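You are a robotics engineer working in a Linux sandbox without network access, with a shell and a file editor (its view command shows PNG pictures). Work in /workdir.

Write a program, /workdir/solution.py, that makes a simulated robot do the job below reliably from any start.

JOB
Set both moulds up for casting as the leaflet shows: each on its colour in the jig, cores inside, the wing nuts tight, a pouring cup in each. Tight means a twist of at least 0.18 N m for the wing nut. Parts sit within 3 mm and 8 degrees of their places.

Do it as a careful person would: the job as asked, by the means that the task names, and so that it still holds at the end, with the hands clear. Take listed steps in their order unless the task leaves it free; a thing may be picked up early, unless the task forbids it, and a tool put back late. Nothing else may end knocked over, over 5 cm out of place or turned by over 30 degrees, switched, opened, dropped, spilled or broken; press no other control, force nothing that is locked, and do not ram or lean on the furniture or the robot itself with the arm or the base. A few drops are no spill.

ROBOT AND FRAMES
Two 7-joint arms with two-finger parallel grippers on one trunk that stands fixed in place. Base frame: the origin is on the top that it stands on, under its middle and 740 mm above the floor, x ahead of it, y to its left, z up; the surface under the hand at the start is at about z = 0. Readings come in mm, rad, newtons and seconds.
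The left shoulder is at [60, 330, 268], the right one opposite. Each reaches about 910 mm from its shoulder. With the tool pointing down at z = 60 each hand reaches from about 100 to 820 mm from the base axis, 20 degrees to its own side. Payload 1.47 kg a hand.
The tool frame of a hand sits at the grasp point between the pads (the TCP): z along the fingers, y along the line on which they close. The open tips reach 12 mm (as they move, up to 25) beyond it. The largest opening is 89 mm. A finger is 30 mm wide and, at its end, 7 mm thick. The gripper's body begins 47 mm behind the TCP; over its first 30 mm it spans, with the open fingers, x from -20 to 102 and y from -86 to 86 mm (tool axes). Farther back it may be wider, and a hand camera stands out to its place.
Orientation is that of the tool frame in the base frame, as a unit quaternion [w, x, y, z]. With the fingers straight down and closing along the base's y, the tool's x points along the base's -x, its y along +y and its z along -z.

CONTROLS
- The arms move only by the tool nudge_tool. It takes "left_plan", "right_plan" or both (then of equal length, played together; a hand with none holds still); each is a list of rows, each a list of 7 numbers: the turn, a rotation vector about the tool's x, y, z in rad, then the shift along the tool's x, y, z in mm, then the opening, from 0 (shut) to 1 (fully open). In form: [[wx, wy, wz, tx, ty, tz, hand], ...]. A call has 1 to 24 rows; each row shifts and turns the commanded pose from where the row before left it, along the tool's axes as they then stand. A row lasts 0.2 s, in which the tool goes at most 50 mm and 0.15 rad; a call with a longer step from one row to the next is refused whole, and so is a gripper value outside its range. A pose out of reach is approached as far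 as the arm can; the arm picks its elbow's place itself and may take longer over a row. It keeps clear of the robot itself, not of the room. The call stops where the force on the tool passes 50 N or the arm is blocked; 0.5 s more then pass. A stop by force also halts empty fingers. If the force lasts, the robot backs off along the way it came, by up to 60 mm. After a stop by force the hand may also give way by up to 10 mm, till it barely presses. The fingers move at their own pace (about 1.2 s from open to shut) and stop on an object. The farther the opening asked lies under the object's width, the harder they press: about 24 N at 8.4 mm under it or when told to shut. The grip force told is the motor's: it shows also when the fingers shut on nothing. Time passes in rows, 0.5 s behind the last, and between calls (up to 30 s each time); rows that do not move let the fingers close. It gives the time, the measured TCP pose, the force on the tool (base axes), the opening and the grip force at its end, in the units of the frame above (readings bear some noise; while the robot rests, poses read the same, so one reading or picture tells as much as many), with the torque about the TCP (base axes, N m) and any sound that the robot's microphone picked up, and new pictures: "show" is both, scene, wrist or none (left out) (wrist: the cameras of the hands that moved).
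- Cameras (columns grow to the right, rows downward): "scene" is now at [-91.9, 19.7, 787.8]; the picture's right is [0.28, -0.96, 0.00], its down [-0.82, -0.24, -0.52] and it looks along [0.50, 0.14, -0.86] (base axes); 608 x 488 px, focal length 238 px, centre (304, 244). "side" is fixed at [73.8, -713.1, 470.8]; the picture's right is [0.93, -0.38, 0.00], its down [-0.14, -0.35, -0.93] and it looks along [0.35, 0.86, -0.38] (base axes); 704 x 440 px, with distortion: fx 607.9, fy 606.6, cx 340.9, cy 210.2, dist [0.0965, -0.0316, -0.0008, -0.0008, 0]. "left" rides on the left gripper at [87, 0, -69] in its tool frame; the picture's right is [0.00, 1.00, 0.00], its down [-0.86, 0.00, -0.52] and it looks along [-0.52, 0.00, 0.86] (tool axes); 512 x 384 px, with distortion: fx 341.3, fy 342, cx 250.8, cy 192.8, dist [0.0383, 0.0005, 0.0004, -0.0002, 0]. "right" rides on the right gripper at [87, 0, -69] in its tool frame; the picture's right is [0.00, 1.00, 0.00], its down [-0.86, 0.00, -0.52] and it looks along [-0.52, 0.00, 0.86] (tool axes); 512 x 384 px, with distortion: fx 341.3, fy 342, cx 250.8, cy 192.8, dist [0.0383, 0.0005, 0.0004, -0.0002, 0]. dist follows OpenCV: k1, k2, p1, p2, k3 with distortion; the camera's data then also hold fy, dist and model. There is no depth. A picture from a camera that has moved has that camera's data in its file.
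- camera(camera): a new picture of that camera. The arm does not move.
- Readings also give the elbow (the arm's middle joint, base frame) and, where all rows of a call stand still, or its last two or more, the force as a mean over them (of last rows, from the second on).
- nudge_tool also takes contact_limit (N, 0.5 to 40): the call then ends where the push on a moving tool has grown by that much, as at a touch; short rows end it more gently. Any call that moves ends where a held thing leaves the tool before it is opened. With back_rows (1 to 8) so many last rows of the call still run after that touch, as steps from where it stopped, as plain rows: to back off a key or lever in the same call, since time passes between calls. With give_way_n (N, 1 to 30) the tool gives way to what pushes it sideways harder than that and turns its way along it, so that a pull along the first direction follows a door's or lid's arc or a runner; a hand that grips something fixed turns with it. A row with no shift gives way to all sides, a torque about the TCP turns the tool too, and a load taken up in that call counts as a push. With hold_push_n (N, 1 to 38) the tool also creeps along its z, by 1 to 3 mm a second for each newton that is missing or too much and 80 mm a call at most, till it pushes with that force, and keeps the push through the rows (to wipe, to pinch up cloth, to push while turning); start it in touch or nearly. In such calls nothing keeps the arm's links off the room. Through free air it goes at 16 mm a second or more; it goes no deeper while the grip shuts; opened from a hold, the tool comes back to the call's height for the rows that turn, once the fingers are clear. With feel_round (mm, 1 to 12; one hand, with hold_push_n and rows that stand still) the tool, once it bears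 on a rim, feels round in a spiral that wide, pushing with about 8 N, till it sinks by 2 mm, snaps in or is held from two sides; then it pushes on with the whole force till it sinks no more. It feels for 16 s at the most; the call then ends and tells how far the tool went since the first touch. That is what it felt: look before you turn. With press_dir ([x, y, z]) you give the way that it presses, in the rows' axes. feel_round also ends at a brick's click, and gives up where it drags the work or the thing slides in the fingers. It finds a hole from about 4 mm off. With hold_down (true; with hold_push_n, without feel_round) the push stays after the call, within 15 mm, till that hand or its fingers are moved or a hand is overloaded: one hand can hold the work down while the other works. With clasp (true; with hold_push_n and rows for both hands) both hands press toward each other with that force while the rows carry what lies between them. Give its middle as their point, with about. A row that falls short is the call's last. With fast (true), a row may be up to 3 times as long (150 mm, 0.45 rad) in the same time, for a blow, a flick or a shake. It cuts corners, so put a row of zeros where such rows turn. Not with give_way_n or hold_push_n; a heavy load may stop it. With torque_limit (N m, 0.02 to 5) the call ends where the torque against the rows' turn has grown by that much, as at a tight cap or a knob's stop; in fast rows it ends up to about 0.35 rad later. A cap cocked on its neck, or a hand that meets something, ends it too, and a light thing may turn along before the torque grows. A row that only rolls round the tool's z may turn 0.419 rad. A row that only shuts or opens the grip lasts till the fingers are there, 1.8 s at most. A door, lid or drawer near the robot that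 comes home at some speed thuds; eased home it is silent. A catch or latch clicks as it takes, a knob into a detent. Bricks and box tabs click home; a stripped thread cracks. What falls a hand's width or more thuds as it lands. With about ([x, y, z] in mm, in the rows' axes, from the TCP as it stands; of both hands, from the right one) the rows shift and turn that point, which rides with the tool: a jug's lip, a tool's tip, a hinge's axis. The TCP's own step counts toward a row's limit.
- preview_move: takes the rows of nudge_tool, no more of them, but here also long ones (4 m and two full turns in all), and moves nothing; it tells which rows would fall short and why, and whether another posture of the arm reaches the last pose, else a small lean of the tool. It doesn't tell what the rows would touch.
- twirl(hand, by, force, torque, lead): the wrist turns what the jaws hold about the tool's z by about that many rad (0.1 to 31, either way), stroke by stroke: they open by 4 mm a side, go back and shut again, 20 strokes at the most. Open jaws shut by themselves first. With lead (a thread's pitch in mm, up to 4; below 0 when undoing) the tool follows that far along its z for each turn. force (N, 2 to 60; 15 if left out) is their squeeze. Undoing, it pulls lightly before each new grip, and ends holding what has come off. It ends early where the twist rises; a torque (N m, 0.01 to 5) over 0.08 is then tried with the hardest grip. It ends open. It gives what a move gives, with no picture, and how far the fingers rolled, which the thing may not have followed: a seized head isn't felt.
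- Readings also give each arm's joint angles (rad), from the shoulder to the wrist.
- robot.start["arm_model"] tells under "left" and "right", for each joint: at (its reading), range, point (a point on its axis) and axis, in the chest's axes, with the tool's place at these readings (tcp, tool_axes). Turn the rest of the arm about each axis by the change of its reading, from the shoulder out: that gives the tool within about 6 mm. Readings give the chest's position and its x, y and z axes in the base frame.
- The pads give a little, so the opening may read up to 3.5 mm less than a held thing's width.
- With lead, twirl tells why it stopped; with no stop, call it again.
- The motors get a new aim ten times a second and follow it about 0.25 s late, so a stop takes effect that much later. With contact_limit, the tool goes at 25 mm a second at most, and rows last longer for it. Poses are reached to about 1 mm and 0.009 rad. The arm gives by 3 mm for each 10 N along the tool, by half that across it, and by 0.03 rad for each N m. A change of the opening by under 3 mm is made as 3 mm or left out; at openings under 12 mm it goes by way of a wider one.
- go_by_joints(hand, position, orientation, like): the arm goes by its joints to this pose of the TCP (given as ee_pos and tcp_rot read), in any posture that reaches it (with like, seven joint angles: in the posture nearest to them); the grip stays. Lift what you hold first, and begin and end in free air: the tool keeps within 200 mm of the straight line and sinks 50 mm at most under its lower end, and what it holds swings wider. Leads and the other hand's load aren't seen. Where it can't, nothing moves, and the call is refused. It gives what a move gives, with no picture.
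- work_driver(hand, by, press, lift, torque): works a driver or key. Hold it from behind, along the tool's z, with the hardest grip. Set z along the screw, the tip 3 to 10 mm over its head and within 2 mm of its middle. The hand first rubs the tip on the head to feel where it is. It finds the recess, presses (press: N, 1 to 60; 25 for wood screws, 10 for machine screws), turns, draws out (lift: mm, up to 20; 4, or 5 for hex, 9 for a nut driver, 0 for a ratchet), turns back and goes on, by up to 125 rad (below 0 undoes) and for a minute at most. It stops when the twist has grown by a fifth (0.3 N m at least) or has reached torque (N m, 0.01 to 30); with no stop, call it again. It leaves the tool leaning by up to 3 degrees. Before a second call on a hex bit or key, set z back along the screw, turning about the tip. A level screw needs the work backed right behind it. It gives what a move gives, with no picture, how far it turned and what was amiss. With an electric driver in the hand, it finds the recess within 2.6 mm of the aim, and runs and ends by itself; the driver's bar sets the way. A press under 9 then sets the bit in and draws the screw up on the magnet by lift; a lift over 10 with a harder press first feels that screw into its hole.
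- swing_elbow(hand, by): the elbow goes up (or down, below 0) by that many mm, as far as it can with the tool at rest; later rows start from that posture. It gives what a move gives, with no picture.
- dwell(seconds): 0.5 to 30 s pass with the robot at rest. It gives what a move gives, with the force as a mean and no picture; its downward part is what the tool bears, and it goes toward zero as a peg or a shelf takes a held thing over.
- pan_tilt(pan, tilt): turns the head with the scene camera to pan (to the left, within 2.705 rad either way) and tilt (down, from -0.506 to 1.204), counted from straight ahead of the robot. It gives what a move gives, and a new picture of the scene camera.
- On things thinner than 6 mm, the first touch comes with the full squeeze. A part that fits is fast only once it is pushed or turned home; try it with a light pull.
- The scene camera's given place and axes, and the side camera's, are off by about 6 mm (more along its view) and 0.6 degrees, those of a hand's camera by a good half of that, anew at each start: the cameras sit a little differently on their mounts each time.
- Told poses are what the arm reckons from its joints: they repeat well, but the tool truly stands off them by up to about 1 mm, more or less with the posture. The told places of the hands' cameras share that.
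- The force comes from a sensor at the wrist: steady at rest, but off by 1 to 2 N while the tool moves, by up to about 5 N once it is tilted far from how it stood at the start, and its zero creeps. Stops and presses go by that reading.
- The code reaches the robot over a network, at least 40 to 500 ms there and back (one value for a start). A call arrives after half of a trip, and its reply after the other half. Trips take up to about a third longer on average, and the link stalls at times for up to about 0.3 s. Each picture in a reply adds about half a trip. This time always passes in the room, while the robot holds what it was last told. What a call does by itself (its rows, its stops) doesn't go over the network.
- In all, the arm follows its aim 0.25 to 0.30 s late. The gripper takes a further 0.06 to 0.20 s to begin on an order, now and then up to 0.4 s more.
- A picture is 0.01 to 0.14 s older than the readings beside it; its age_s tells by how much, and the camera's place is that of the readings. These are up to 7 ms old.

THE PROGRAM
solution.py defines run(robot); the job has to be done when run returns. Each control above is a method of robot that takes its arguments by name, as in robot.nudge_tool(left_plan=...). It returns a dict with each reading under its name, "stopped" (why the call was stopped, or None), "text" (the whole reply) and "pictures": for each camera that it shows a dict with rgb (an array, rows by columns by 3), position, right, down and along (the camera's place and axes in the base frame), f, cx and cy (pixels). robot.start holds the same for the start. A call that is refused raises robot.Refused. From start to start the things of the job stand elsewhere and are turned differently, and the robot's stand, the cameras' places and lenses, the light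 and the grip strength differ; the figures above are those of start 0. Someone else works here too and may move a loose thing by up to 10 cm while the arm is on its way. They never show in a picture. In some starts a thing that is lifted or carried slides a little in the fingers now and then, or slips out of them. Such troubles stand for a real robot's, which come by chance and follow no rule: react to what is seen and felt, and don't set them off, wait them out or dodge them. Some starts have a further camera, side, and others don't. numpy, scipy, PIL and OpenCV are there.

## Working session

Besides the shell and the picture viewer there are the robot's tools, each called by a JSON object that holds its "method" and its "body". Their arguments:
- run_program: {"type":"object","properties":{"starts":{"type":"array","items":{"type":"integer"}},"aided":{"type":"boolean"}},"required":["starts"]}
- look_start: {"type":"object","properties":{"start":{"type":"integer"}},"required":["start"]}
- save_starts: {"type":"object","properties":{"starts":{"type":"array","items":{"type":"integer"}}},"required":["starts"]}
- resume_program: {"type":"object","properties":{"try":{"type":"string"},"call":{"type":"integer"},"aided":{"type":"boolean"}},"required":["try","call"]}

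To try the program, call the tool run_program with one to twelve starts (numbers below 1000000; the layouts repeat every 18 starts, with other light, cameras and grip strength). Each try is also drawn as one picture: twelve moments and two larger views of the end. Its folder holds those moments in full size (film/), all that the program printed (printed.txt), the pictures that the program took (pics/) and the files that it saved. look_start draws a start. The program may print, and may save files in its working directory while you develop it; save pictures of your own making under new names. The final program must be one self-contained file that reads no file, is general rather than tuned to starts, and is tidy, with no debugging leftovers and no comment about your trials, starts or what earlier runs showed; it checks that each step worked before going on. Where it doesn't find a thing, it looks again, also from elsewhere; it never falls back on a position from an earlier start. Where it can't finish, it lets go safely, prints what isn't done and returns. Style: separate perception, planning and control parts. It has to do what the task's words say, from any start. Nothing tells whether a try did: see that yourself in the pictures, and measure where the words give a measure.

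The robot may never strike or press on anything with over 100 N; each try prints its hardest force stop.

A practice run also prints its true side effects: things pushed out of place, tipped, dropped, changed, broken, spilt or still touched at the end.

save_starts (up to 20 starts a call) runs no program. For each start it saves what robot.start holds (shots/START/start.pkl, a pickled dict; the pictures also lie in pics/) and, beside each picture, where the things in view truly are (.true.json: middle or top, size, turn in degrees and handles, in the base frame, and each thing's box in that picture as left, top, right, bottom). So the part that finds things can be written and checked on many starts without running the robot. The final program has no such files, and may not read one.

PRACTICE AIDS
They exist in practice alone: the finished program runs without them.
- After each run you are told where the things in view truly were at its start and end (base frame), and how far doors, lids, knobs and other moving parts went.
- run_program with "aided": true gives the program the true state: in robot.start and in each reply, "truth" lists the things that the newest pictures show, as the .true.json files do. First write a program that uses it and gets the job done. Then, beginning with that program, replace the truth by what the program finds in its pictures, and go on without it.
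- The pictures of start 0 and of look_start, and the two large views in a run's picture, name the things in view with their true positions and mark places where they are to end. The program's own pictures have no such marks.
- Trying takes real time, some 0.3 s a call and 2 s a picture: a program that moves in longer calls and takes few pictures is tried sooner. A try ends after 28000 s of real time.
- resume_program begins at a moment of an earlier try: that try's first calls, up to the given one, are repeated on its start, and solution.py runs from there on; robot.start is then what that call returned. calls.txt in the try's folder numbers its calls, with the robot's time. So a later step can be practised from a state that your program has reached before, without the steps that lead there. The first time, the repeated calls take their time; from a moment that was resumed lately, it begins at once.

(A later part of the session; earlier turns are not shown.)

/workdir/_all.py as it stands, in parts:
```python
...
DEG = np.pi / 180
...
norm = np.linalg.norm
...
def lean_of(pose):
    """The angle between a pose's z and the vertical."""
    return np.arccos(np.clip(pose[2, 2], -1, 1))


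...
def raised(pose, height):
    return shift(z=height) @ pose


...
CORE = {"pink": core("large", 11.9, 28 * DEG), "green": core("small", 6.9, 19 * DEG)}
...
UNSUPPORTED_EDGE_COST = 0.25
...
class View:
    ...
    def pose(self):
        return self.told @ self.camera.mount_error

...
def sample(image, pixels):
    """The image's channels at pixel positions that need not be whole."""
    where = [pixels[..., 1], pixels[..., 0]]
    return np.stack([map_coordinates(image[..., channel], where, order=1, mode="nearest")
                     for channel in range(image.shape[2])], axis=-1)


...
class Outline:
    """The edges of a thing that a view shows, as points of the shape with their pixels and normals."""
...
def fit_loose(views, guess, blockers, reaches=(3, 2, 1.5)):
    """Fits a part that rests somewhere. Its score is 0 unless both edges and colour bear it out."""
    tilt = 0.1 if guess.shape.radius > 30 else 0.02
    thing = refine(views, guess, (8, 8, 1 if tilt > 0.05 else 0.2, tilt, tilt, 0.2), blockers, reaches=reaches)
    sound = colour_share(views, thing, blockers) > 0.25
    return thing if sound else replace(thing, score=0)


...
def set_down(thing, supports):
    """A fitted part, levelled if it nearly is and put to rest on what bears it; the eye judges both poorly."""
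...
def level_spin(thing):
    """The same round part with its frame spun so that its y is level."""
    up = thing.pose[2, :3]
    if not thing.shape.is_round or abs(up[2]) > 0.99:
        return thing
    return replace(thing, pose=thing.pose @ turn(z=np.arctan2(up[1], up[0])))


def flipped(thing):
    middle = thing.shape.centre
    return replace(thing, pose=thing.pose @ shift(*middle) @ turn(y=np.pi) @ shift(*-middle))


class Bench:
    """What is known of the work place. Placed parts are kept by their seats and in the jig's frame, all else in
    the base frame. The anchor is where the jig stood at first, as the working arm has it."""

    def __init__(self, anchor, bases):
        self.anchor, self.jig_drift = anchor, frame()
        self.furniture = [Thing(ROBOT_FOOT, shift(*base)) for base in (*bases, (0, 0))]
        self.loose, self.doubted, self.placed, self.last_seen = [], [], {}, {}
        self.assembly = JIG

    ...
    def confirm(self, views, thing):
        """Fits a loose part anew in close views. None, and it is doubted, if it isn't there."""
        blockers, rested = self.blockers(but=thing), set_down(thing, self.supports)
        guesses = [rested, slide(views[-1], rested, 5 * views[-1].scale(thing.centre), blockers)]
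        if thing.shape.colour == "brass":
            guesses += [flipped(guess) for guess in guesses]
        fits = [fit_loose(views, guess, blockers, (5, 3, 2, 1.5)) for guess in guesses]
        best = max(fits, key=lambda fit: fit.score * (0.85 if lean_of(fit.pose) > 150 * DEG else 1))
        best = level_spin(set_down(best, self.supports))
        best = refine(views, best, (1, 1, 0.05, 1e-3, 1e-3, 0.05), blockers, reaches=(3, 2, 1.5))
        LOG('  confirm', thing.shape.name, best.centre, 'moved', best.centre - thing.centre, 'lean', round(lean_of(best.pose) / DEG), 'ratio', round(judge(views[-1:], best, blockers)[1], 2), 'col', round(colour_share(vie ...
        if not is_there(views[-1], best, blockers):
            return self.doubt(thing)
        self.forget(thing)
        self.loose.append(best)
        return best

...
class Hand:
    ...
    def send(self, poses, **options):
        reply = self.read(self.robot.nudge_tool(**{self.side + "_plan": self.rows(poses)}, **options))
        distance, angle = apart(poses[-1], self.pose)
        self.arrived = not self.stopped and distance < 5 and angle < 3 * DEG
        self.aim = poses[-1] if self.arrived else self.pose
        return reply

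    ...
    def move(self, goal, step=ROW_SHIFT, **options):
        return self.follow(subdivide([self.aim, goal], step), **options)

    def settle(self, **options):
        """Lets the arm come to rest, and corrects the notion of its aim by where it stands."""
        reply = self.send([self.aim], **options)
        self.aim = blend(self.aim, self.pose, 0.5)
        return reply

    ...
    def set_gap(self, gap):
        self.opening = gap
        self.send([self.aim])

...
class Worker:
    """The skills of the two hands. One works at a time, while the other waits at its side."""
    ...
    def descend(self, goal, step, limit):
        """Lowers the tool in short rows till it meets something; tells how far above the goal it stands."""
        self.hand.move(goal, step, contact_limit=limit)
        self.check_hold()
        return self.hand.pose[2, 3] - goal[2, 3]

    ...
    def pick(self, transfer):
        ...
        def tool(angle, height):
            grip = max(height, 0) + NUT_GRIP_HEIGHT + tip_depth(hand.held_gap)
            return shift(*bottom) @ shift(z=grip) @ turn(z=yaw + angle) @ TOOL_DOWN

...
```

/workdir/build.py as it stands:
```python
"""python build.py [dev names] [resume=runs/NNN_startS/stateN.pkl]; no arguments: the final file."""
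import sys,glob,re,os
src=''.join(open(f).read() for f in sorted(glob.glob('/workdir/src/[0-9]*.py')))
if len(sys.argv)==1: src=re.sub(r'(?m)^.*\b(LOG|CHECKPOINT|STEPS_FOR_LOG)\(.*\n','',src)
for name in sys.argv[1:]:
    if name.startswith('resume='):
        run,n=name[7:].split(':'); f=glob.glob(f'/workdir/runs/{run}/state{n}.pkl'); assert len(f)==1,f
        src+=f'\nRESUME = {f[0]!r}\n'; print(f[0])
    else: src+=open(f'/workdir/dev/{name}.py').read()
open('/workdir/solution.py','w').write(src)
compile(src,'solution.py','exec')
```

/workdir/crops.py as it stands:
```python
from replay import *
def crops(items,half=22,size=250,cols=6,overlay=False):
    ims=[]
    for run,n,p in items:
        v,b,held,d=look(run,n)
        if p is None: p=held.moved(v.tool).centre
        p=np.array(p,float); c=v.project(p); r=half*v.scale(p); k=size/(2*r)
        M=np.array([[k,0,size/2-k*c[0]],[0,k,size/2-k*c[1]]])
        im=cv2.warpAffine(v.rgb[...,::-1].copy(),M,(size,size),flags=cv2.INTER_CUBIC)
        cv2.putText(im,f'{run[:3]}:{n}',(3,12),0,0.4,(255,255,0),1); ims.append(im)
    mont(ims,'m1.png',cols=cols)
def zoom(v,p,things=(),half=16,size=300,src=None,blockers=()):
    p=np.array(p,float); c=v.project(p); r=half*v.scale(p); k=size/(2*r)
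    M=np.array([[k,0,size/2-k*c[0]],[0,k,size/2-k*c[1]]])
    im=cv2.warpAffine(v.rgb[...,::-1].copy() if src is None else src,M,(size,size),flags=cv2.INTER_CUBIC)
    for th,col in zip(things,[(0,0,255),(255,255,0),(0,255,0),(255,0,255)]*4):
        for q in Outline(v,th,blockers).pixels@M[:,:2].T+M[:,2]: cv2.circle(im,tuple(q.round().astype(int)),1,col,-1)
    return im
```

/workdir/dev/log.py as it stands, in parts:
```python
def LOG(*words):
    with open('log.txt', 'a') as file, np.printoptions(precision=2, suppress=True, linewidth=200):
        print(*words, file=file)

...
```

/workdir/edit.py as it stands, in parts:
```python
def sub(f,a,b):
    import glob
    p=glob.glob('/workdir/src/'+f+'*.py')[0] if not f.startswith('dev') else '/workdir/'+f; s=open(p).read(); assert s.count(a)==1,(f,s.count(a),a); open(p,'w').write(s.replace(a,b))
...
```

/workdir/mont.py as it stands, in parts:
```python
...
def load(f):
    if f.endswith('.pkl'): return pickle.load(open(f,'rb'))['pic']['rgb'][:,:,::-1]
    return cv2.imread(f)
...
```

```bash
cd /workdir && cat src/55_work* src/60_job*
```

```text
class Setback(Exception):
    """A step went wrong in a way that another attempt may mend."""


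CALIBRATION_VIEWS = (  # x and y in the jig, distance, and heading and pitch in degrees
    (0, 0, 290, 180, 25), (20, 0, 120, 180, 0), (10, 0, 120, 130, 0), (10, 20, 120, 85, 0),
    (0, 0, 130, 180, 25), (10, 0, 120, 230, 0), (10, -20, 120, 275, 0))
SURVEY_SPOTS = ((130, 100), (130, 270), (130, 440), (-85, 440), (-85, 270), (-85, 100))
SEARCH_VIEWS = ((180, 250), (135, 230), (225, 230))  # heading in degrees, and distance
HEAD_POSES = ((0.2, 1.0), (-0.3, 1.0), (0.7, 1.0), (0.2, 0.7))
PARK_HEIGHT = 340.0
STROKE_HEADING = 270 * DEG
NUT_GRIP_HEIGHT = 3.0
NUT_CLEAR_GAP = 47.0
TIGHT = 0.26  # N m, with a margin over what the job asks


class Worker:
    """The skills of the two hands. One works at a time, while the other waits at its side."""

    def __init__(self, robot):
        self.robot = robot
        self.hands = [Hand(robot, side) for side in ("left", "right")]
        self.hand = self.bench = self.transfer = None
        self.search_rounds = itertools.cycle(itertools.product(SEARCH_VIEWS, self.hands))

    # Getting about

    def park(self, hand):
        side = hand.outward * self.bench.anchor[1, 3] if self.bench else 0
        goal = tool_pose(hand.base, (300, hand.outward * max(420, side + 400), PARK_HEIGHT), np.pi)
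        hand.move(raised(hand.aim, np.clip(180 - hand.aim[2, 3], 0, None)))
        near = hand.aim[:2, 3] - hand.base
        near = hand.base + near * np.clip(norm(near), 250, 480) / norm(near)
        hand.move(at(hand.aim, (*near, PARK_HEIGHT)))
        if not hand.go_upright(goal):
            hand.follow(route(hand, goal, []))

    def withdraw(self):
        """Takes both hands clear of the work."""
        for hand in self.hands:
            self.park(hand)

    def use(self, hand):
        if self.hand not in (None, hand):
            self.park(self.hand)
        self.hand = hand
        if hand.anchor is not None:
            self.bench.anchor = hand.anchor

    def go(self, goal, gently=False):
        """Takes the working hand to a pose; tells whether it got there. Gently, it stops at a touch on the way down."""
        hand = self.hand
        poses = route(hand, goal, self.bench.obstacles())
        if gently:
            arrived = hand.follow(poses) and hand.move(goal, 8, contact_limit=8)
        else:
            arrived = hand.follow(poses + subdivide([[hand.aim, *poses][-1], goal], ROW_SHIFT))
        if not arrived: LOG('  go fell short', hand.side, goal[:3, 3], hand.pose[:3, 3], hand.stopped, hand.joints)
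        self.check_hold()
        return arrived

    def descend(self, goal, step, limit):
        """Lowers the tool in short rows till it meets something; tells how far above the goal it stands."""
        self.hand.move(goal, step, contact_limit=limit)
        self.check_hold()
        return self.hand.pose[2, 3] - goal[2, 3]

    def check_hold(self):
        hand = self.hand
        if hand.held and hand.has_lost_hold():
            part, hand.held = hand.held.shape, None
            self.bench.last_seen[part] = hand.pose[:3, 3]
            raise Setback(f"the {part.name} slipped out of the fingers")

    # Looking

    def look_at(self, target, distance, heading=np.pi, pitch=None):
        hand = self.hand
        if pitch is None:
            pitch = np.interp(flat_distance(target, hand.base), (150, 400), (0, 28)) * DEG
        self.go(aimed_at(hand.base, target, distance, heading, pitch))
        return hand.look()

    def survey(self, distance=340, heading=np.pi):
        """Views of the working hand's half of the bench."""
        spots = [(x, self.hand.outward * y, -PLATE_THICKNESS) for x, y in SURVEY_SPOTS]
        return [self.look_at(spot, distance, heading) for spot in apply(self.bench.anchor, spots)]

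    def locate_jig(self):
        """Finds the jig roughly with the head's camera, if need be with the hands out of its way."""
        jig = find_jig(View(self.robot.start["pictures"]["scene"], Camera()))
        for pan, tilt in HEAD_POSES:
            if not jig:
                self.withdraw()
                jig = find_jig(View(self.robot.pan_tilt(pan=pan, tilt=tilt)["pictures"]["scene"], Camera()))
        if not jig:
            raise Setback("the jig isn't to be seen")
        return jig

    def calibrate(self, jig):
        """Calibrates the working hand's camera on the jig; gives the jig as this hand has it, and an overview."""
        for _ in range(3):
            views = [self.look_at(apply(jig.pose, (x, y, 0)), distance, heading * DEG, pitch * DEG)
                     for x, y, distance, heading, pitch in CALIBRATION_VIEWS]
            fitted, miss = calibrate(views, slide(views[0], jig, 40))
            LOG('calibrated', self.hand.side, fitted.pose[:3, 3], self.hand.camera.mount_error[:3, 3], round(miss, 2))
            if miss < 0.7:
                return fitted, views[0]
            self.hand.camera.mount_error = frame()
            jig = find_jig(self.look_at(jig.pose[:3, 3], 330)) or jig
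        raise Setback(f"the {self.hand.side} camera's views of the jig don't agree")

    def get_ready(self):
        """Finds the jig, calibrates both hand cameras on it and takes stock of the parts."""
        jig, surveys = self.locate_jig(), {}
        self.bench = bench = Bench(jig.pose, [hand.base for hand in self.hands])
        self.withdraw()
        for hand in self.hands:
            self.use(hand)
            hand.set_gap(FULL_GAP)
            jig, overview = self.calibrate(jig)
            bench.anchor = hand.anchor = jig.pose
            surveys[hand] = [overview, *self.survey()]
            hand.camera.grey = board_grey(surveys[hand], jig)
        views = [view for views in surveys.values() for view in views]
        bench.furniture += [find_leaflet(views, jig), *find_cloth(views)]
        for hand, views in surveys.items():
            bench.anchor = hand.anchor
            bench.search(views, list(STOCK))
        LOG('stock', [(t.shape.name[:9], *t.centre.round().astype(int).tolist(), round(t.score)) for t in bench.loose])

    def find(self, part, lost_at):
        """Looks for a part that has gone astray round where it was, and for a missing one all over the bench."""
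        bench = self.bench
        bench.last_seen.pop(part, None)
        if lost_at is not None:
            spot, views = ground_under(lost_at, bench.supports), []
            count = bench.count_likely(part)
            self.hand.set_gap(FULL_GAP)
            for heading, distance in ((180, 260), (130, 200), (230, 200)):
                if bench.count_likely(part) <= count:
                    views.append(self.look_at(spot, distance, heading * DEG))
                    if len(views) > 1:
                        bench.search(views, [part])
        for _ in self.hands:
            if bench.count_likely(part):
                break
            (heading, distance), hand = next(self.search_rounds)
            self.use(hand)
            hand.set_gap(FULL_GAP)
            bench.search(self.survey(distance, heading * DEG), [part])
        if not bench.of_kind(part):
            raise Setback(f"no {part.name} is to be seen")

    def sight_jig(self, view, blockers):
        """Takes the jig's pose from a view or, if it isn't where it was, from farther off."""
        if not self.bench.sight_jig(view, blockers):
            for heading in (180, 140, 220):
                view = self.look_at(self.bench.jig_pose[:3, 3] + (60, 0, 0), 300, heading * DEG)
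                if self.bench.sight_jig(view, [], search=True):
                    break
            raise Setback("the jig wasn't where it had been")

    def sight_held(self):
        """Looks how the held part sits between the fingers; gives the view."""
        hand = self.hand
        view = hand.look()
        self.check_hold()
        hand.held = fit_held(view, hand.pose, hand.held, hand.gap)
        return view

    def inspect(self, seats):
        """Tells whether these seats have their parts, looking from several sides if need be, and records it."""
        hand, bench = self.hand, self.bench
        hand.set_gap(FULL_GAP)
        expected = [Thing(seat.part, bench.jig_pose @ seat.pose) for seat in seats]
        middle = np.mean([thing.centre for thing in expected], axis=0)
        for heading in (None, 180, 120, 240):
            view = self.look_at(middle, 175, heading * DEG) if heading else hand.look()
            bench.sight_jig(view, [thing for seat, thing in zip(seats, expected) if seat not in bench.placed])
            for seat in list(seats):
                seen = bench.seated(view, seat)
                if seen:
                    bench.record(seat, seen)
                    bench.last_seen.pop(seat.part, None)
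                    seats = [other for other in seats if other is not seat]
            if not seats:
                return True
        for seat in seats:
            bench.record(seat, None)
            bench.last_seen[seat.part] = apply(bench.jig_pose, seat.pose[:3, 3])
        return False

    # Taking and putting

    def choose(self, things, planners):
        """Takes on the hand that suits the first of the planners that has a way; gives that planner and its plan."""
        for planner, thing in itertools.product(planners, things):
            drafts = [(draft.cost + (hand is not self.hand), hand) for hand in self.hands
                      for draft in [planner(hand, thing, False)] if draft]
            for _, hand in sorted(drafts, key=lambda entry: entry[0]):
                self.use(hand)
                transfer = planner(hand, thing, True)
                if transfer:
                    return planner, transfer
        self.bench.doubt(things[0])
        raise Setback(f"neither hand has a way to take the {things[0].shape.name}")

    def close_in(self, planner, transfer):
        """Comes down to just above a part, looking and planning anew on the way; gives the last plan."""
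        hand, thing, views = self.hand, transfer.thing, []
        for _ in range(6):
            hand.set_gap(transfer.pick.opening)
            tips = hand_at(transfer.pick.tool, hand.opening)[0].bounds[0][2]
            if not self.go(raised(transfer.pick.tool, thing.bounds[1][2] - tips + (10 if views else 55))):
                hand.rule_out(transfer.pick.tool)
                raise Setback(f"the {hand.side} hand didn't get to the {thing.shape.name}")
            views.append(hand.look())
            seen = self.bench.confirm(views, thing)
            if not seen:
                raise Setback(f"the {thing.shape.name} isn't where it was")
            thing, before, transfer = seen, transfer, planner(hand, seen, True)
            if not transfer:
                raise Setback(f"the {thing.shape.name} has to be taken in another way")
            distance, angle = apart(before.pick.tool, transfer.pick.tool)
            if distance > 10 or angle > 20 * DEG:
                views = []
            elif len(views) > 1:
                return transfer
        raise Setback(f"the views of the {thing.shape.name} don't agree")

    def pick(self, transfer):
        hand, thing = self.hand, transfer.thing
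        LOG('  pick', hand.side, transfer.pick.tool[:3, 3], 'pitch', round(transfer.grasp.pitch / DEG), 'w', transfer.grasp.width, 'open', transfer.pick.opening, transfer.place.opening, 'head', round(heading_of(hand.base, transfer.pick.tool) / DEG), round(heading_of(hand.base, transfer.place.tool) / DEG), 'cost', round(transfer.grasp.cost, 1), round(transfer.pick.cost, 1), round(transfer.place.cost, 1))
        hand.set_gap(transfer.pick.opening)
        hand.move(raised(transfer.pick.tool, hand.aim[2, 3] - transfer.pick.tool[2, 3] - 3))
        if self.descend(transfer.pick.tool, 3, 6) > 3:
            self.bench.doubt(thing)
            raise Setback(f"the fingers met something on the way to the {thing.shape.name}")
        hand.set_gap(0)
        LOG('  gripped', hand.gap, 'err', (inverse(transfer.pick.tool) @ hand.pose)[:3, 3], hand.force)
        if not -4.5 < hand.gap - transfer.grasp.width < 1.5:
            self.let_go(transfer.pick.opening)
            self.bench.doubt(thing)
            raise Setback(f"the fingers missed the {thing.shape.name}")
        self.bench.forget(thing)
        self.transfer = transfer
        hand.held, hand.held_gap = squared(thing.moved(inverse(hand.pose))), hand.gap
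        is_free = hand.move(raised(hand.aim, 15), 5, contact_limit=12)
        self.check_hold()
        if not is_free:
            raise Setback(f"the {thing.shape.name} is caught on something")

    def let_go(self, opening):
        hand = self.hand
        hand.held = None
        hand.set_gap(opening)
        hand.follow([raised(hand.aim, height) for height in (3, 8, 14, 22, 32, 45)])

    def put_down(self, stance):
        """Puts the held part down where it is with the hand in this stance."""
        hand, bench = self.hand, self.bench
        goal = stance.tool @ inverse(self.transfer.grasp.tool)
        self.go(raised(stance.tool, 20), gently=True)
        self.sight_held()
        tool = holding_at(goal, hand.held, stance.tool)
        if clearance(hand_at(tool, stance.opening), bench.obstacles(), 1) < 0.3:
            tool = stance.tool
        hand.move(raised(tool, 10))
        self.descend(raised(tool, -10), 1, 4)
        thing = hand.held.moved(hand.pose)
        LOG('  put down', thing.centre, round(lean_of(thing.pose) / DEG), bool(hand.stopped))
        self.let_go(stance.opening)
        if lean_of(thing.pose) < thing.shape.safe_lean + 10 * DEG:
            thing = replace(thing, pose=frame(thing.pose[:3, 3]) @ turn(z=yaw_of(thing.pose)))
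        bench.loose.append(level_spin(set_down(thing, bench.supports)))

    def recover(self):
        """Frees the hand after a setback: what it still holds goes back to where it came from."""
        hand = self.hand or self.hands[0]
        try:
            hand.move(raised(hand.aim, 30), 10)
            self.check_hold()
            if hand.held:
                self.put_down(self.transfer.pick)
        except Setback as setback:
            print(f"Setback: {setback}.")

    def line_up(self, seat, tool):
        """Hovers over a seat and gives the tool pose, near this one, that brings the held part into it."""
        hand, bench = self.hand, self.bench
        for _ in range(3):
            arrived = self.go(raised(tool, seat.entry + 7), gently=True)
            view = self.sight_held()
            self.sight_jig(view, [hand.held.moved(hand.pose)])
            before, tool = tool, holding_at(bench.jig_pose @ seat.release, hand.held, tool)
            if clearance(hand_at(tool, hand.gap), bench.obstacles(), 1) < -0.5:
                raise Setback(f"the {seat.part.name} has slid too far between the fingers")
            distance, angle = apart(before, tool)
            if arrived and distance < 4 and angle < 5 * DEG:
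                return tool
        hand.rule_out(tool)
        raise Setback(f"the {hand.side} hand didn't get to the jig")

    def insert(self, seat, tool):
        """Lowers the held part into its seat; where it keeps catching, feels round for the way in."""
        hand = self.hand
        for attempt in range(4):
            tool = self.line_up(seat, tool)
            hand.move(raised(tool, seat.entry + 2), 3)
            hand.settle()
            height = self.descend(raised(tool, -2), 1, 9) - 2
            LOG('  insert off', hand.pose[:2, 3] - tool[:2, 3], 'height', round(height, 2), hand.force, bool(hand.stopped))
            if height > seat.play and attempt > 1:
                hand.press(hold_push_n=10, feel_round=3)
                height = hand.pose[2, 3] - tool[2, 3]
                LOG('  felt', hand.pose[:3, 3] - tool[:3, 3], hand.force, hand.stopped)
            if height < seat.play:
                return
        raise Setback(f"the {seat.part.name} doesn't go into its place")

    # The wing nuts

    def start_nut(self, seat, tool):
        """Sets the held nut on its stud and turns it half a turn, till a light pull doesn't take it off."""
        hand = self.hand
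        tool = turned_about(tool, apply(tool, hand.held.centre), STROKE_HEADING - heading_of(hand.base, tool))
        for _ in range(3):
            self.insert(seat, tool)
            start, axis = hand.aim, apply(hand.aim, hand.held.centre)
            stroke = [turned_about(start, axis, -angle) for angle in np.linspace(0, np.pi, MAX_ROWS + 1)[1:]]
            hand.press(stroke, hold_push_n=5, torque_limit=0.15)
            LOG('  started', hand.pose[2, 3] - start[2, 3], hand.force, hand.torque[2], hand.stopped)
            if hand.stopped:
                hand.move(raised(start, 1))
            elif not hand.move(raised(hand.aim, 4), 0.5, contact_limit=4):
                self.check_hold()
                return
        raise Setback("the wing nut doesn't catch its thread")

    def run_nut_down(self, seat):
        """Turns the started nut in half turns, which suit its wings, till it is tight; gives its pose in the jig."""
        hand, bench = self.hand, self.bench
        nut, hand.held = hand.held.moved(hand.pose).pose, None
        bottom = apply(bench.jig_pose, seat.pose[:3, 3])
        yaw, height = yaw_of(hand.pose @ TOOL_DOWN), seat.drop - THREAD_LEAD / 2
        yaw += (yaw_of(nut) - yaw + np.pi / 2) % np.pi - np.pi / 2

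        def tool(angle, height):
            grip = max(height, 0) + NUT_GRIP_HEIGHT + tip_depth(hand.held_gap)
            return shift(*bottom) @ shift(z=grip) @ turn(z=yaw + angle) @ TOOL_DOWN

        while height > -2.5 * THREAD_LEAD:
            hand.set_gap(NUT_CLEAR_GAP)
            hand.move(tool(0, height))
            hand.settle()
            hand.follow([tool(angle, height) for angle in np.linspace(0, np.pi, 9)[1:]])
            hand.set_gap(0)
            if abs(hand.gap - hand.held_gap) > 2.5:
                break
            shares = np.linspace(0, 1, 9 if height > 2.5 else MAX_ROWS + 1)[1:]
            height -= THREAD_LEAD / 2
            hand.follow([tool(np.pi * (1 - share), height + (1 - share) * THREAD_LEAD / 2) for share in shares],
                        torque_limit=0.12)
            LOG('   stroke', round(height, 2), hand.pose[:3, 3] - tool(0, height)[:3, 3], hand.force, hand.torque[2], hand.gap, bool(hand.stopped))
            if hand.stopped and self.tighten(bottom):
                if height > 1.5:
                    break
                pose = inverse(bench.jig_pose) @ hand.pose @ TOOL_DOWN
                self.let_go(NUT_CLEAR_GAP)
                return seat.pose @ turn(z=yaw_of(pose))
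            yaw = yaw_of(hand.aim @ TOOL_DOWN)
        self.let_go(NUT_CLEAR_GAP)
        bench.last_seen[NUT] = bottom
        raise Setback("the wing nut doesn't run down its stud")

    def tighten(self, axis):
        """Turns on in small steps while the twist keeps up; tells whether it has become tight."""
        hand, twists = self.hand, [0.0]
        while len(twists) < 30 and min(twists[-2:]) < TIGHT and (len(twists) < 8 or max(twists[-3:]) > 0.06):
            hand.follow([turned_about(hand.aim, axis, -2 * DEG if twists[-1] < 1.4 * TIGHT else 0)] * 3)
            twists.append(hand.torque[2])
            LOG('    twist', hand.torque[2], hand.gap, round(hand.heading() / DEG))
        return min(twists[-2:]) >= TIGHT


def squared(held):
    """A part in the tool's frame as the closing pads leave it: midway between them, and square to them."""
    pose = held.pose
    sides = [pose[:3, :3] @ turn(z=grip.yaw)[:3, 1] for grip in held.shape.grips]
    side = max(sides, key=lambda axis: abs(axis[1]))
    if held.shape.is_round:
        side = np.cross(np.cross(pose[:3, 2], (0, 1, 0)), pose[:3, 2])
    twist = turn(*np.cross(side * np.sign(side[1]), (0, 1, 0)))
    centre = held.centre
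    return held.moved(shift(centre[0], 0, centre[2]) @ twist @ shift(*-centre))


# ----------------------------------------------------------------------------
# The job
# ----------------------------------------------------------------------------

ATTEMPTS = 14


def advance(worker, seat):
    """Brings a part into its seat or, where it lies badly for that, to a spot from which it is easier to take."""
    bench = worker.bench
    place, lost_at = apply(bench.jig_pose, seat.pose[:3, 3]), bench.last_seen.get(seat.part)
    if seat.part is not NUT and lost_at is not None and flat_distance(lost_at, place) < 40 and worker.inspect([seat]):
        return
    worker.find(seat.part, lost_at)
    things = sorted(bench.of_kind(seat.part), key=lambda thing: (thing.score < SURE_SCORE, norm(thing.centre - place)))
    planners = [partial(plan_seating, bench, seat), partial(plan_standing, bench), partial(plan_laying, bench)]
    transfer = worker.close_in(*worker.choose(things, planners))
    worker.pick(transfer)
    if not transfer.seat:
        worker.put_down(transfer.place)
    elif seat.part is NUT:
        worker.start_nut(seat, transfer.place.tool)
        bench.record(seat, Thing(NUT, worker.run_nut_down(seat)))
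    else:
        worker.insert(seat, transfer.place.tool)
        worker.let_go(transfer.place.opening)
        if not worker.inspect([seat]):
            raise Setback(f"the {seat.part.name} doesn't sit in its place")


def complete(worker, step):
    """Fills the seats of one step of the leaflet, and looks again at those parts that could have been moved since."""
    bench, attempts = worker.bench, Counter()
    while True:
        seat = next((seat for seat in step if seat not in bench.placed), None)
        CHECKPOINT('SEAT ' + (seat.part.name if seat else 'review'))
        attempts[seat] += 1
        if attempts[seat] > ATTEMPTS:
            raise Setback("one step keeps going wrong")
        try:
            if seat:
                advance(worker, seat)
            elif len(step) == 1 or step[0].part is NUT or worker.inspect(step):
                return
        except Setback as setback:
            LOG('SETBACK', setback)
            print(f"Setback: {setback}.")
            worker.recover()


def run(robot):
    worker, steps = Worker(robot), leaflet_steps()
    STEPS_FOR_LOG(steps)
    try:
        worker.get_ready()
        for step in steps:
            complete(worker, step)
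    except (Setback, robot.Refused) as trouble:
        print(f"Stopped: {trouble}.")
        worker.recover()
    worker.withdraw()
    for seat in itertools.chain(*steps):
        if not (worker.bench and seat in worker.bench.placed):
            print(f"Not done: the {seat.part.name} isn't in its place.")
```

```bash
cd /workdir && ls dev && cat dev/log.py dev/short.py; cat t_ch.py; cat replay.py; cat lg; cat edit.py
```

```text
base0.py
close.py
grip.py
log.py
nut1.py
nut2.py
short.py
survey0.py
vis0.py


def LOG(*words):
    with open('log.txt', 'a') as file, np.printoptions(precision=2, suppress=True, linewidth=200):
        print(*words, file=file)

_read = Hand.read
def _keep(self, reply):
    self.last = reply
    return _read(self, reply)
Hand.read = _keep

import pickle, atexit
LOOKS = []
_look = Hand.look
def _saved_look(self):
    view = _look(self)
    w = WORKER[0]
    pack = lambda t: (getattr(t.shape, 'name', 'leaflet' if t.shape is LEAFLET else None), t.pose)
    LOOKS.append(1)
    pickle.dump(dict(pic=self.last['pictures'][self.side], side=self.side, mount=self.camera.mount_error, grey=self.camera.grey, gap=self.gap, pose=self.pose,
                     held=self.held and pack(self.held), jig=w.bench.jig_pose, loose=[pack(t) for t in w.bench.loose], placed=[pack(t) for t in w.bench.placed.values()],
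                     furniture=[pack(t) for t in w.bench.furniture], truth=self.last.get('truth')), open(f'look{len(LOOKS):03d}.pkl', 'wb'))
    if self.camera.grey is not None: LOG(f'  look{len(LOOKS):03d}')
    return view
Hand.look = _saved_look
WORKER = []
_init = Worker.__init__
def _winit(self, robot):
    WORKER.append(self); _init(self, robot)
Worker.__init__ = _winit

class Counted:
    def __init__(self, robot): self._robot, self.n = robot, 0
    def __getattr__(self, name):
        attr = getattr(self._robot, name)
        if name in ('start', 'Refused'): return attr
        def call(**args):
            self.n += 1
            return attr(**args)
        return call

PARTS = {p.name: p for p in STOCK}
PARTS.update(leaflet=LEAFLET, foot=ROBOT_FOOT)
def _pack(t):
    name = next((k for k, v in PARTS.items() if v is t.shape), None)
    return t and (name or t.shape.corners, t.pose, t.score)
def _unpack(p):
    return p and Thing(PARTS[p[0]] if isinstance(p[0], str) else Shape([Solid(p[0], 20)]), p[1], p[2])
def CHECKPOINT(tag):
    w = WORKER[0]; b = w.bench
    hands = [{k: v for k, v in vars(h).items() if k not in ('robot', 'held', 'last', 'camera', 'taken')} | dict(held=h.held and _pack(h.held), cam=vars(h.camera)) for h in w.hands]
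    pickle.dump(dict(n=w.robot.n, looks=len(LOOKS), hands=hands, hand=w.hands.index(w.hand), anchor=b.anchor, drift=b.jig_drift, **{k: [_pack(t) for t in getattr(b, k)] for k in ('loose', 'doubted', 'furniture')}, placed={SEATS.index(s): _pack(t) for s, t in b.placed.items()}, last={p.name: x for p, x in b.last_seen.items()}), open(f'state{w.robot.n}.pkl', 'wb'))
    LOG(f'@{w.robot.n} t={w.hand.last["time"]:.0f}', tag)

SEATS = []
def STEPS_FOR_LOG(steps): SEATS[:] = itertools.chain(*steps)
RESUME = None
def _winit(self, robot):
    WORKER.append(self)
    if RESUME:
        robot.start.setdefault('arm_model', {s: {'point': [(60, y, 0)]} for s, y in (('left', 330), ('right', -330))})
    _init(self, Counted(robot))
Worker.__init__ = _winit
_ready = Worker.get_ready
def _get_ready(self):
    if not RESUME: return _ready(self)
    s = pickle.load(open(RESUME, 'rb'))
    self.robot.n = s['n']; LOOKS.extend([1] * s['looks'])
    for h, d in zip(self.hands, s['hands']):
        vars(h.camera).update(d.pop('cam')); vars(h).update(d); h.anchor = d.get('anchor', d.get('jig_pose')); h.held = _unpack(h.held)
    self.hand = self.hands[s['hand']]
    self.bench = b = Bench(s.get('anchor', s.get('jig')), [h.base for h in self.hands]); b.jig_drift = s.get('drift', frame())
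    b.loose, b.furniture = ([_unpack(p) for p in s[k]] for k in ('loose', 'furniture'))
    for i, p in (s['placed'].items() if isinstance(s['placed'], dict) else enumerate(s['placed'])): b.record(SEATS[i], _unpack(p))
    b.doubted = [_unpack(p) for p in s.get('doubted', [])]; b.last_seen = {PARTS[k]: x for k, x in s.get('last', {}).items()}
Worker.get_ready = _get_ready

ATTEMPTS = 7
from crops import *
import re,sys
from scipy.spatial import cKDTree
def cases(pat):
    for f in sorted(glob.glob(f'runs/{pat}/log.txt')):
        n=None;k=0
        for l in open(f):
            if l.startswith('  look'): n=int(l[6:9])
            m=re.match(r'  confirm (\w+) brass core \[(.*?)\]',l)
            if m and k<16: k+=1; yield f.split('/')[1],n,np.array(m.group(2).split(),float)
def ring_ev(v,t,bl):
    a,b=Outline(v,t,bl),Outline(v,flipped(t),bl); out=[]
    for x,y in ((a,b),(b,a)):
        own=cKDTree(y.pixels).query(x.pixels)[0]>0.9*v.scale(t.centre)
        s=(sample(v.edge_field,x.pixels)*x.doubled).sum(1)
        out.append((s[own].sum()-0.25*x.lengths[own].sum())/v.scale(t.centre))
    return out
def sil_ev(v,t):
    k=4; c=v.project(t.centre); r=int(1.5*t.shape.radius*v.scale(t.centre))
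    grid=c+np.moveaxis(np.mgrid[-r:r:1/k,-r:r:1/k][::-1],0,-1)
    red,green,blue=np.moveaxis(np.log(sample(v.smooth,grid)*v.camera.grey.mean()/v.camera.grey+4),2,0)
    m=np.clip((green-blue-0.42)/0.1,-1,1).astype(np.float32); out=[]
    for h in (t,flipped(t)):
        pat=np.zeros(m.shape,np.float32); cv2.fillConvexPoly(pat,cv2.convexHull(((v.project(h.corners)-c+r)*k).round().astype(np.int32)),1)
        e=int(k*2*v.scale(t.centre)); out.append(cv2.matchTemplate(m,pat[e:-e,e:-e],cv2.TM_CCORR).max()/(k*v.scale(t.centre))**2)
    return out[0]-out[1]
if __name__=='__main__':
  for run,n,p in cases(sys.argv[1]):
    v,b,held,d=look(run,n); t=min(b.loose,key=lambda t:norm(t.centre-p)); t=t.moved(shift(*p-t.centre)); bl=b.blockers(but=None); bl=[x for x in bl if norm(x.centre-p)>8]
    t=refine([v],t,(1,1,.05,1e-3,1e-3,.05),bl)
    e=ring_ev(v,t,bl)
    print(run[2:],n,t.shape.name[:2],t.pose[:3,2].round(1),'ring',round(e[0]-e[1],1),'sil',round(float(sil_ev(v,t)),1),end=' | ' if n%2==0 else '\n')
from lib import *
import lib,pickle,glob
from mont import mont
S.LOG=lambda *a:print(*a)
PARTS={p.name:p for p in STOCK}; PARTS['leaflet']=LEAFLET
SEATS=sum(leaflet_steps(),[])
def look(run,n):
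    d=pickle.load(open(glob.glob(f'runs/{run}/look{n:03d}.pkl')[0],'rb'))
    c=Camera(); c.mount_error=d['mount']; c.grey=d['grey']; v=View(d['pic'],c,d['gap'])
    un=lambda t:Thing(PARTS[t[0]],t[1])
    b=Bench(d['jig'],[(60,330),(60,-330)]); b.loose=[un(t) for t in d['loose']]; b.furniture+=[un(t) for t in d['furniture'] if t[0]]
    for t in d['placed']: b.record(min(SEATS,key=lambda s:(s.part.name!=t[0],norm(s.pose[:3,3]-t[1][:3,3]))),un(t))
    return v,b,d['held'] and un(d['held']),d
def draw(v,things,blockers=(),scale=2,box=None):
    im=cv2.resize(v.rgb[...,::-1].copy(),None,fx=scale,fy=scale,interpolation=cv2.INTER_CUBIC)
    for th,col in zip(things,[(0,0,255),(0,255,255),(255,255,0),(255,0,255)]*5):
        for p in Outline(v,th,[b for b in blockers if b is not th]).pixels: cv2.circle(im,tuple(((p+0.5)*scale-0.5).round().astype(int)),1 if scale>2 else 0,col,-1)
    if box: im=im[box[1]*scale:box[3]*scale,box[0]*scale:box[2]*scale]
    return im
def fit_dims(build,params,sets,reaches=(4,3,2,1.5),pose_slack=(3,3,3,.002,.002,.05),show=None):
    """sets: list of (views,pose,blockers). Gauss-Newton on signed distances to the rebuilt outline."""
    from scipy.spatial import cKDTree
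    names=list(params); x=np.r_[[params[k] for k in names],np.zeros(6*len(sets))].astype(float); x0=x.copy(); n=len(names)
    slack=np.r_[np.full(n,3.),np.tile(pose_slack,len(sets))]
    def outs(x,shape):
        return [Outline(v,Thing(shape,pose@shift(*x[n+6*i:n+6*i+3])@turn(*x[n+6*i+3:n+6*i+6])),bl) for i,(vs,pose,bl) in enumerate(sets) for v in vs]
    for reach in reaches:
        shape=build(**dict(zip(names,x[:n]))); base=outs(x,shape); seen=[o.nearby_edges(reach) for o in base]
        miss=np.concatenate([((f-o.pixels)*o.normals).sum(1) for o,(f,w) in zip(base,seen)]); w=np.concatenate([w for f,w in seen])
        J=[]
        for k in range(len(x)):
            e=0.05 if slack[k]>0.5 else 0.0005; y=x.copy(); y[k]+=e
            col=[]
            for o,p in zip(base,outs(y,build(**dict(zip(names,y[:n]))) if k<n else shape)):
                dd,idx=cKDTree(np.c_[p.pixels,3*p.doubled/p.lengths[:,None]]).query(np.c_[o.pixels,3*o.doubled/o.lengths[:,None]])
                c=((p.pixels[idx]-o.pixels)*o.normals).sum(1); col.append(np.where(abs(c)<0.4,c,0)/e)
            J.append(np.concatenate(col))
        J=np.array(J).T; step=np.zeros(len(x)); K=np.diag(1/slack**2)
        for sp in reach*np.array([1,.5,.3,.25]):
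            t=w/(1+((miss-J@step)/sp)**2)/0.4**2; H=J.T@(J*t[:,None])+K
            step=np.linalg.solve(H,J.T@(t*miss)-K@(x-x0))
        x+=step
    sd=np.sqrt(np.diag(np.linalg.inv(H)))
    print({k:f'{x[i]:.2f}±{sd[i]:.2f}' for i,k in enumerate(names)},'res',np.round(np.sqrt((t*(miss-J@step)**2).sum()/t.sum()),2))
    print('  poses',[(pose@shift(*x[n+6*i:n+6*i+3]))[:3,3].round(2).tolist() for i,(vs,pose,bl) in enumerate(sets)][:6])
    shape=build(**dict(zip(names,x[:n])))
    return [Thing(shape,pose@shift(*x[n+6*i:n+6*i+3])@turn(*x[n+6*i+3:n+6*i+6])) for i,(vs,pose,bl) in enumerate(sets)]
#!/bin/bash
# lg RUNPREFIX [width]
for d in /workdir/runs/$1*; do echo "== $(basename $d)"; grep -v '^  look' $d/log.txt | cut -c1-${2:-190}; cat $d/printed.txt | tail -8; done
def sub(f,a,b):
    import glob
    p=glob.glob('/workdir/src/'+f+'*.py')[0] if not f.startswith('dev') else '/workdir/'+f; s=open(p).read(); assert s.count(a)==1,(f,s.count(a),a); open(p,'w').write(s.replace(a,b))
def between(f,a,z,b):
    """replace from the start of a up to (not including) z"""
    import glob
    p=glob.glob('/workdir/src/'+f+'*.py')[0]; s=open(p).read(); assert s.count(a)==1,(f,s.count(a),a); i=s.index(a); j=s.index(z,i+1) if z else len(s); open(p,'w').write(s[:i]+b+s[j:])
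```

```bash
cd /workdir && python - <<'E'
from edit import *
sub('38','''        if thing.shape.colour == "brass":
            guesses += [flipped(guess) for guess in guesses]
        fits = [fit_loose(views, guess, blockers, (5, 3, 2, 1.5)) for guess in guesses]
        best = max(fits, key=lambda fit: fit.score * (0.85 if lean_of(fit.pose) > 150 * DEG else 1))
        best = level_spin(set_down(best, self.supports))
''','''        fits = [fit_loose(views, guess, blockers, (5, 3, 2, 1.5)) for guess in guesses]
        best = max(fits, key=lambda fit: fit.score)
        if thing.shape in CORE.values() and sum(lead_over_flipped(view, best, blockers) for view in views) < -2:
            best = flipped(best)
        if thing.shape in CORE.values(): LOG('  lead', [round(lead_over_flipped(view, best, blockers), 1) for view in views])
        best = level_spin(set_down(best, self.supports))
''')
sub('38','''class Bench:
''','''def lead_over_flipped(view, thing, blockers):
    """How much better a view bears a part out than the part turned end over end, by the edges that differ."""
    first, second = (Outline(view, guess, blockers) for guess in (thing, flipped(thing)))
    scale, scores = view.scale(thing.centre), []
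    for own, other in ((first, second), (second, first)):
        differs = norm(own.pixels[:, None] - other.pixels, axis=2).min(axis=1, initial=np.inf) > 0.9 * scale
        support = (sample(view.edge_field, own.pixels) * own.doubled).sum(axis=1)
        scores.append((support - UNSUPPORTED_EDGE_COST * own.lengths)[differs].sum())
    return (scores[0] - scores[1]) / scale


class Bench:
''')
E
./lg 024 220 | head -70
```

```text
== 024_start1
@146 t=322 SEAT review
  jig [-0.57 -0.19  0.29] 0.68
  seated [ 0.33  0.22 -0.16] [-0.03  0.07  0.16] 0.68 0.91
  seated [ 0.01 -0.14 -0.12] [-0.2   0.06  0.18] 0.74 1.0
@148 t=324 SEAT small brass core
  confirm small brass core [471.13  35.4    6.9 ] moved [-0.18 -0.88 -0.  ] lean 90 ratio 0.76 col 0.96 [54, 53, 14, 12]
  confirm small brass core [471.01  35.81   6.9 ] moved [-0.11  0.41  0.  ] lean 90 ratio 0.8 col 0.99 [127, 130, 20, 24]
  pick left [465.92  35.59  29.85] pitch 110 w 13.8 open 31.8 22.8 head 219 180 cost 11.5 1.2 0.9
SETBACK the fingers met something on the way to the small brass core
@161 t=372 SEAT small brass core
  found [('small bra', 472, 37, 7, 89, 18)]
  confirm small brass core [470.95  35.66   6.9 ] moved [-1.04 -1.07 -0.  ] lean 90 ratio 0.79 col 0.98 [57, 55, 25, 25]
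  confirm small brass core [470.96  35.88   6.89] moved [ 0.01  0.21 -0.01] lean 90 ratio 0.82 col 0.99 [145, 145, 44, 46]
  pick left [465.88  35.52  29.83] pitch 110 w 13.8 open 31.8 22.8 head 220 180 cost 11.5 1.3 0.9
SETBACK the fingers met something on the way to the small brass core
@176 t=428 SEAT small brass core
  found [('small bra', 471, 37, 7, 90, 7)]
  found [('small bra', 471, 36, 7, 91, 12)]
  found [('small bra', 471, 36, 7, 90, 12)]
  found [('small bra', 471, 36, 7, 90, 12)]
  confirm small brass core [472.61  37.62   6.9 ] moved [ 1.57  1.33 -0.  ] lean 90 ratio 0.8 col 0.98 [56, 56, 29, 30]
  confirm small brass core [472.64  37.51   6.89] moved [ 0.03 -0.11 -0.01] lean 90 ratio 0.87 col 1.0 [143, 143, 68, 68]
  pick right [467.55  37.22  29.83] pitch 110 w 13.8 open 31.8 22.8 head 141 180 cost 11.5 1.4 0.9
SETBACK the fingers met something on the way to the small brass core
@226 t=545 SEAT small brass core
  found [('small bra', 473, 38, 7, 91, 3)]
  found [('small bra', 473, 38, 7, 91, 5)]
  found [('small bra', 473, 38, 7, 90, 5)]
  found [('small bra', 473, 38, 7, 90, 5)]
  confirm small brass core [472.77  36.96   6.9 ] moved [ 0.02 -0.98 -0.  ] lean 90 ratio 0.71 col 0.97 [52, 48, 8, 10]
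  confirm small brass core [472.71  37.55   6.89] moved [-0.06  0.59 -0.01] lean 90 ratio 0.83 col 0.99 [139, 141, 42, 44]
  pick right [467.63  37.22  29.83] pitch 110 w 13.8 open 31.8 22.8 head 142 180 cost 11.5 1.5 0.9
SETBACK the fingers met something on the way to the small brass core
@276 t=667 SEAT small brass core
  found [('small bra', 473, 37, 7, 90, 1)]
  found [('small bra', 473, 37, 7, 91, 2)]
  found [('small bra', 473, 37, 7, 90, 2)]
  found [('small bra', 473, 37, 7, 90, 2)]
  confirm small brass core [472.76  36.97   6.9 ] moved [ 0.02 -0.4  -0.  ] lean 90 ratio 0.7 col 0.97 [47, 47, 9, 9]
  confirm small brass core [472.71  37.5    6.89] moved [-0.05  0.54 -0.01] lean 90 ratio 0.83 col 0.99 [141, 141, 60, 53]
  pick right [467.63  37.16  29.84] pitch 110 w 13.8 open 31.8 22.8 head 142 180 cost 11.5 1.5 0.9
  gripped 13.7 err [ 0.86 -0.63 -2.83] [1.1 0.2 0.9]
  held [-0.22  0.81 -0.17] [ 0.   -1.58 -0.6 ] ratio 0.78 70 [40, 38, 73, 72, 38]
  put down [ 413.76 -211.14   16.22] 90 True
@333 t=809 SEAT small brass core
  confirm small brass core [ 412.13 -209.29   15.9 ] moved [-1.63  1.86  0.  ] lean 90 ratio 0.46 col 0.83 [21, 21, 20, 8]
  confirm small brass core [ 411.8 -209.6   15.9] moved [-0.33 -0.31 -0.  ] lean 90 ratio 0.47 col 0.81 [49, 51, 54, 53]
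  confirm small brass core [ 411.45 -209.96   15.9 ] moved [-0.34 -0.36 -0.  ] lean 90 ratio 0.45 col 0.67 [14, 9, 20, 16]
  confirm small brass core [ 412.29 -209.18   15.9 ] moved [0.83 0.77 0.  ] lean 90 ratio 0.43 col 0.81 [18, 18, 10, 19]
  confirm small brass core [ 411.75 -210.15   15.9 ] moved [-0.54 -0.97 -0.  ] lean 90 ratio 0.49 col 0.71 [17, 11, 23, 21]
  confirm small brass core [ 413.83 -212.35   15.9 ] moved [ 2.09 -2.2   0.  ] lean 90 ratio 0.46 col 0.83 [21, 22, 11, 13]
SETBACK the views of the small brass core don't agree
@366 t=928 SEAT small brass core
  confirm small brass core [ 413.44 -212.53   15.9 ] moved [-0.39 -0.18  0.  ] lean 90 ratio 0.46 col 0.82 [21, 22, 21, 12]
  confirm small brass core [ 413.38 -211.86   15.9 ] moved [-0.06  0.67 -0.  ] lean 90 ratio 0.44 col 0.84 [45, 59, 44, 50]
  pick left [ 424.9  -208.57   38.39] pitch -60 w 13.8 open 31.8 22.8 head 72 234 cost 8.0 5.2 3.0
  gripped 14.1 err [-0.14  0.55 -0.35] [-0.4  1.7  0.4]
  held [ 0.46  0.36 -1.03] [-0.58  5.    0.91] ratio 0.51 37 [32, 29, 30, 26, 32]
  put down [394.94 169.08  20.32] 19 True
@385 t=995 SEAT small brass core
Not done: the large brass core isn't in its place.
Not done: the upper green mould half isn't in its place.
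Not done: the upper pink mould half isn't in its place.
Not done: the clamp bar isn't in its place.
Not done: the wing nut isn't in its place.
Not done: the wing nut isn't in its place.
Not done: the pouring cup isn't in its place.
Not done: the pouring cup isn't in its place.
```

```bash
cd /workdir && cat t_plan.py; ls shots | tr '\n' ' '; ls shots/1 shots/1/pics; python - <<'E'
import json,glob
for s in (1,11,14,17):
    f=glob.glob(f'shots/{s}/**/*scene*.true.json',recursive=True)[0]
    d=json.load(open(f))
    print(s,[ (t if isinstance(t,str) else {k:v for k,v in t.items() if k!='box'}) for t in (d if isinstance(d,list) else d.get('things',d)) if any(w in json.dumps(t) for w in ('jig','leaflet','board'))][:4])
E
```

```text
from replay import *
import time,sys
exec(open('dev/log.py').read().split('PARTS = ')[1].split('def CHECKPOINT')[0].join(['PARTS = ','']))
class Fake(Hand):
    def __init__(s,d): vars(s).update(d); s.held=None; s.verdicts={}
def state(run,n):
    s=pickle.load(open(glob.glob(f'runs/{run}/state{n}.pkl')[0],'rb'))
    hands=[Fake(d) for d in s['hands']]; b=Bench(s['anchor'],[h.base for h in hands]); b.jig_drift=s['drift']
    b.loose,b.furniture,b.doubted=([_unpack(p) for p in s[k]] for k in ('loose','furniture','doubted'))
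    for i,p in s['placed'].items(): b.record(SEATS[i],_unpack(p))
    return b,hands
def show(b,hands,thing,seat):
    for name,pl in (('seat',partial(plan_seating,b,seat)),('stand',partial(plan_standing,b)),('lay',partial(plan_laying,b))):
        for h in hands:
            t0=time.time(); t=pl(h,thing,False)
            print('  ',name,h.side,round(time.time()-t0,1),'s',t and ('pitch',round(t.grasp.pitch/DEG),'w',t.grasp.width,'cost',round(t.grasp.cost,1),round(t.pick.cost,1),round(t.place.cost,1),'pick',t.pick.tool[:3,3].round(),t.pick.tool[:3,2].round(2),round(heading_of(h.base,t.pick.tool)/DEG),t.pick.opening,'place',t.place.tool[:3,3].round(),t.place.tool[:3,2].round(2),round(heading_of(h.base,t.place.tool)/DEG)))
0 1 10 11 12 13 14 15 16 17 2 3 4 5 6 7 8 9 shots/1:
pics
start.pkl

shots/1/pics:
000_left.json
000_left.png
000_left.true.json
000_right.json
000_right.png
000_right.true.json
000_scene.json
000_scene.png
000_scene.true.json
000_side.json
000_side.png
000_side.true.json
1 [{'name': 'casting leaflet', 'centre': [580.0, -30.0, 133.0], 'size': [420.0, 193.0, 265.0], 'yaw': -90.0, 'tilt': 0, 'foot_top_z': [0.0, 265.0]}, {'name': 'casting jig', 'centre': [270.0, -30.0, 44.0], 'size': [210.0, 110.0, 71.0], 'yaw': -90.0, 'tilt': 0, 'foot_top_z': [9.0, 80.0]}, {'name': 'black project board', 'centre': [295.0, -30.0, 11.0], 'size': [800.0, 320.0, 21.0], 'yaw': -90.0, 'tilt': 0, 'foot_top_z': [0.0, 21.0]}]
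11 [{'name': 'casting leaflet', 'centre': [630.0, -80.0, 133.0], 'size': [420.0, 193.0, 265.0], 'yaw': -90.0, 'tilt': 0, 'foot_top_z': [0.0, 265.0]}, {'name': 'casting jig', 'centre': [320.0, -80.0, 44.0], 'size': [210.0, 110.0, 71.0], 'yaw': -90.0, 'tilt': 0, 'foot_top_z': [9.0, 80.0]}, {'name': 'black project board', 'centre': [345.0, -80.0, 11.0], 'size': [800.0, 320.0, 21.0], 'yaw': -90.0, 'tilt': 0, 'foot_top_z': [0.0, 21.0]}]
14 [{'name': 'casting leaflet', 'centre': [630.0, 20.0, 133.0], 'size': [420.0, 193.0, 265.0], 'yaw': -90.0, 'tilt': 0, 'foot_top_z': [0.0, 265.0]}, {'name': 'casting jig', 'centre': [320.0, 20.0, 44.0], 'size': [210.0, 110.0, 71.0], 'yaw': -90.0, 'tilt': 0, 'foot_top_z': [9.0, 80.0]}, {'name': 'black project board', 'centre': [345.0, 20.0, 11.0], 'size': [800.0, 320.0, 21.0], 'yaw': -90.0, 'tilt': 0, 'foot_top_z': [0.0, 21.0]}]
17 [{'name': 'casting jig', 'centre': [270.0, 70.0, 44.0], 'size': [210.0, 110.0, 71.0], 'yaw': -90.0, 'tilt': 0, 'foot_top_z': [9.0, 80.0]}, {'name': 'casting leaflet', 'centre': [581.0, 12.0, 133.0], 'size': [420.0, 193.0, 265.0], 'yaw': -90.0, 'tilt': 0, 'foot_top_z': [0.0, 265.0]}, {'name': 'black project board', 'centre': [295.0, 70.0, 11.0], 'size': [800.0, 320.0, 21.0], 'yaw': -90.0, 'tilt': 0, 'foot_top_z': [0.0, 21.0]}]
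```

```bash
cd /workdir && cat > dev/probe.py <<'E'

def _probe(self, transfer):
    hand = self.hand
    hand.set_gap(transfer.pick.opening)
    hand.move(raised(transfer.pick.tool, hand.aim[2, 3] - transfer.pick.tool[2, 3] - 3))
    hand.settle(); f0, t0 = hand.force, hand.torque
    LOG('free', f0, t0, transfer.pick.tool[:3, 3], transfer.pick.tool[:3, :3].ravel())
    LOG('short', self.descend(transfer.pick.tool, 3, 6), hand.stopped)
    for k in range(6):
        hand.send([hand.aim] * 3, show='both' if k == 3 else 'none')
        LOG(k, hand.pose[:3, 3] - transfer.pick.tool[:3, 3], hand.force - f0, hand.torque - t0)
        hand.send([raised(hand.aim, -1)])
    hand.move(raised(hand.aim, 40))
    raise SystemExit
Worker.pick = _probe
E
python build.py log short probe resume=023_start1:146
```

```text
/workdir/runs/023_start1/state146.pkl
```

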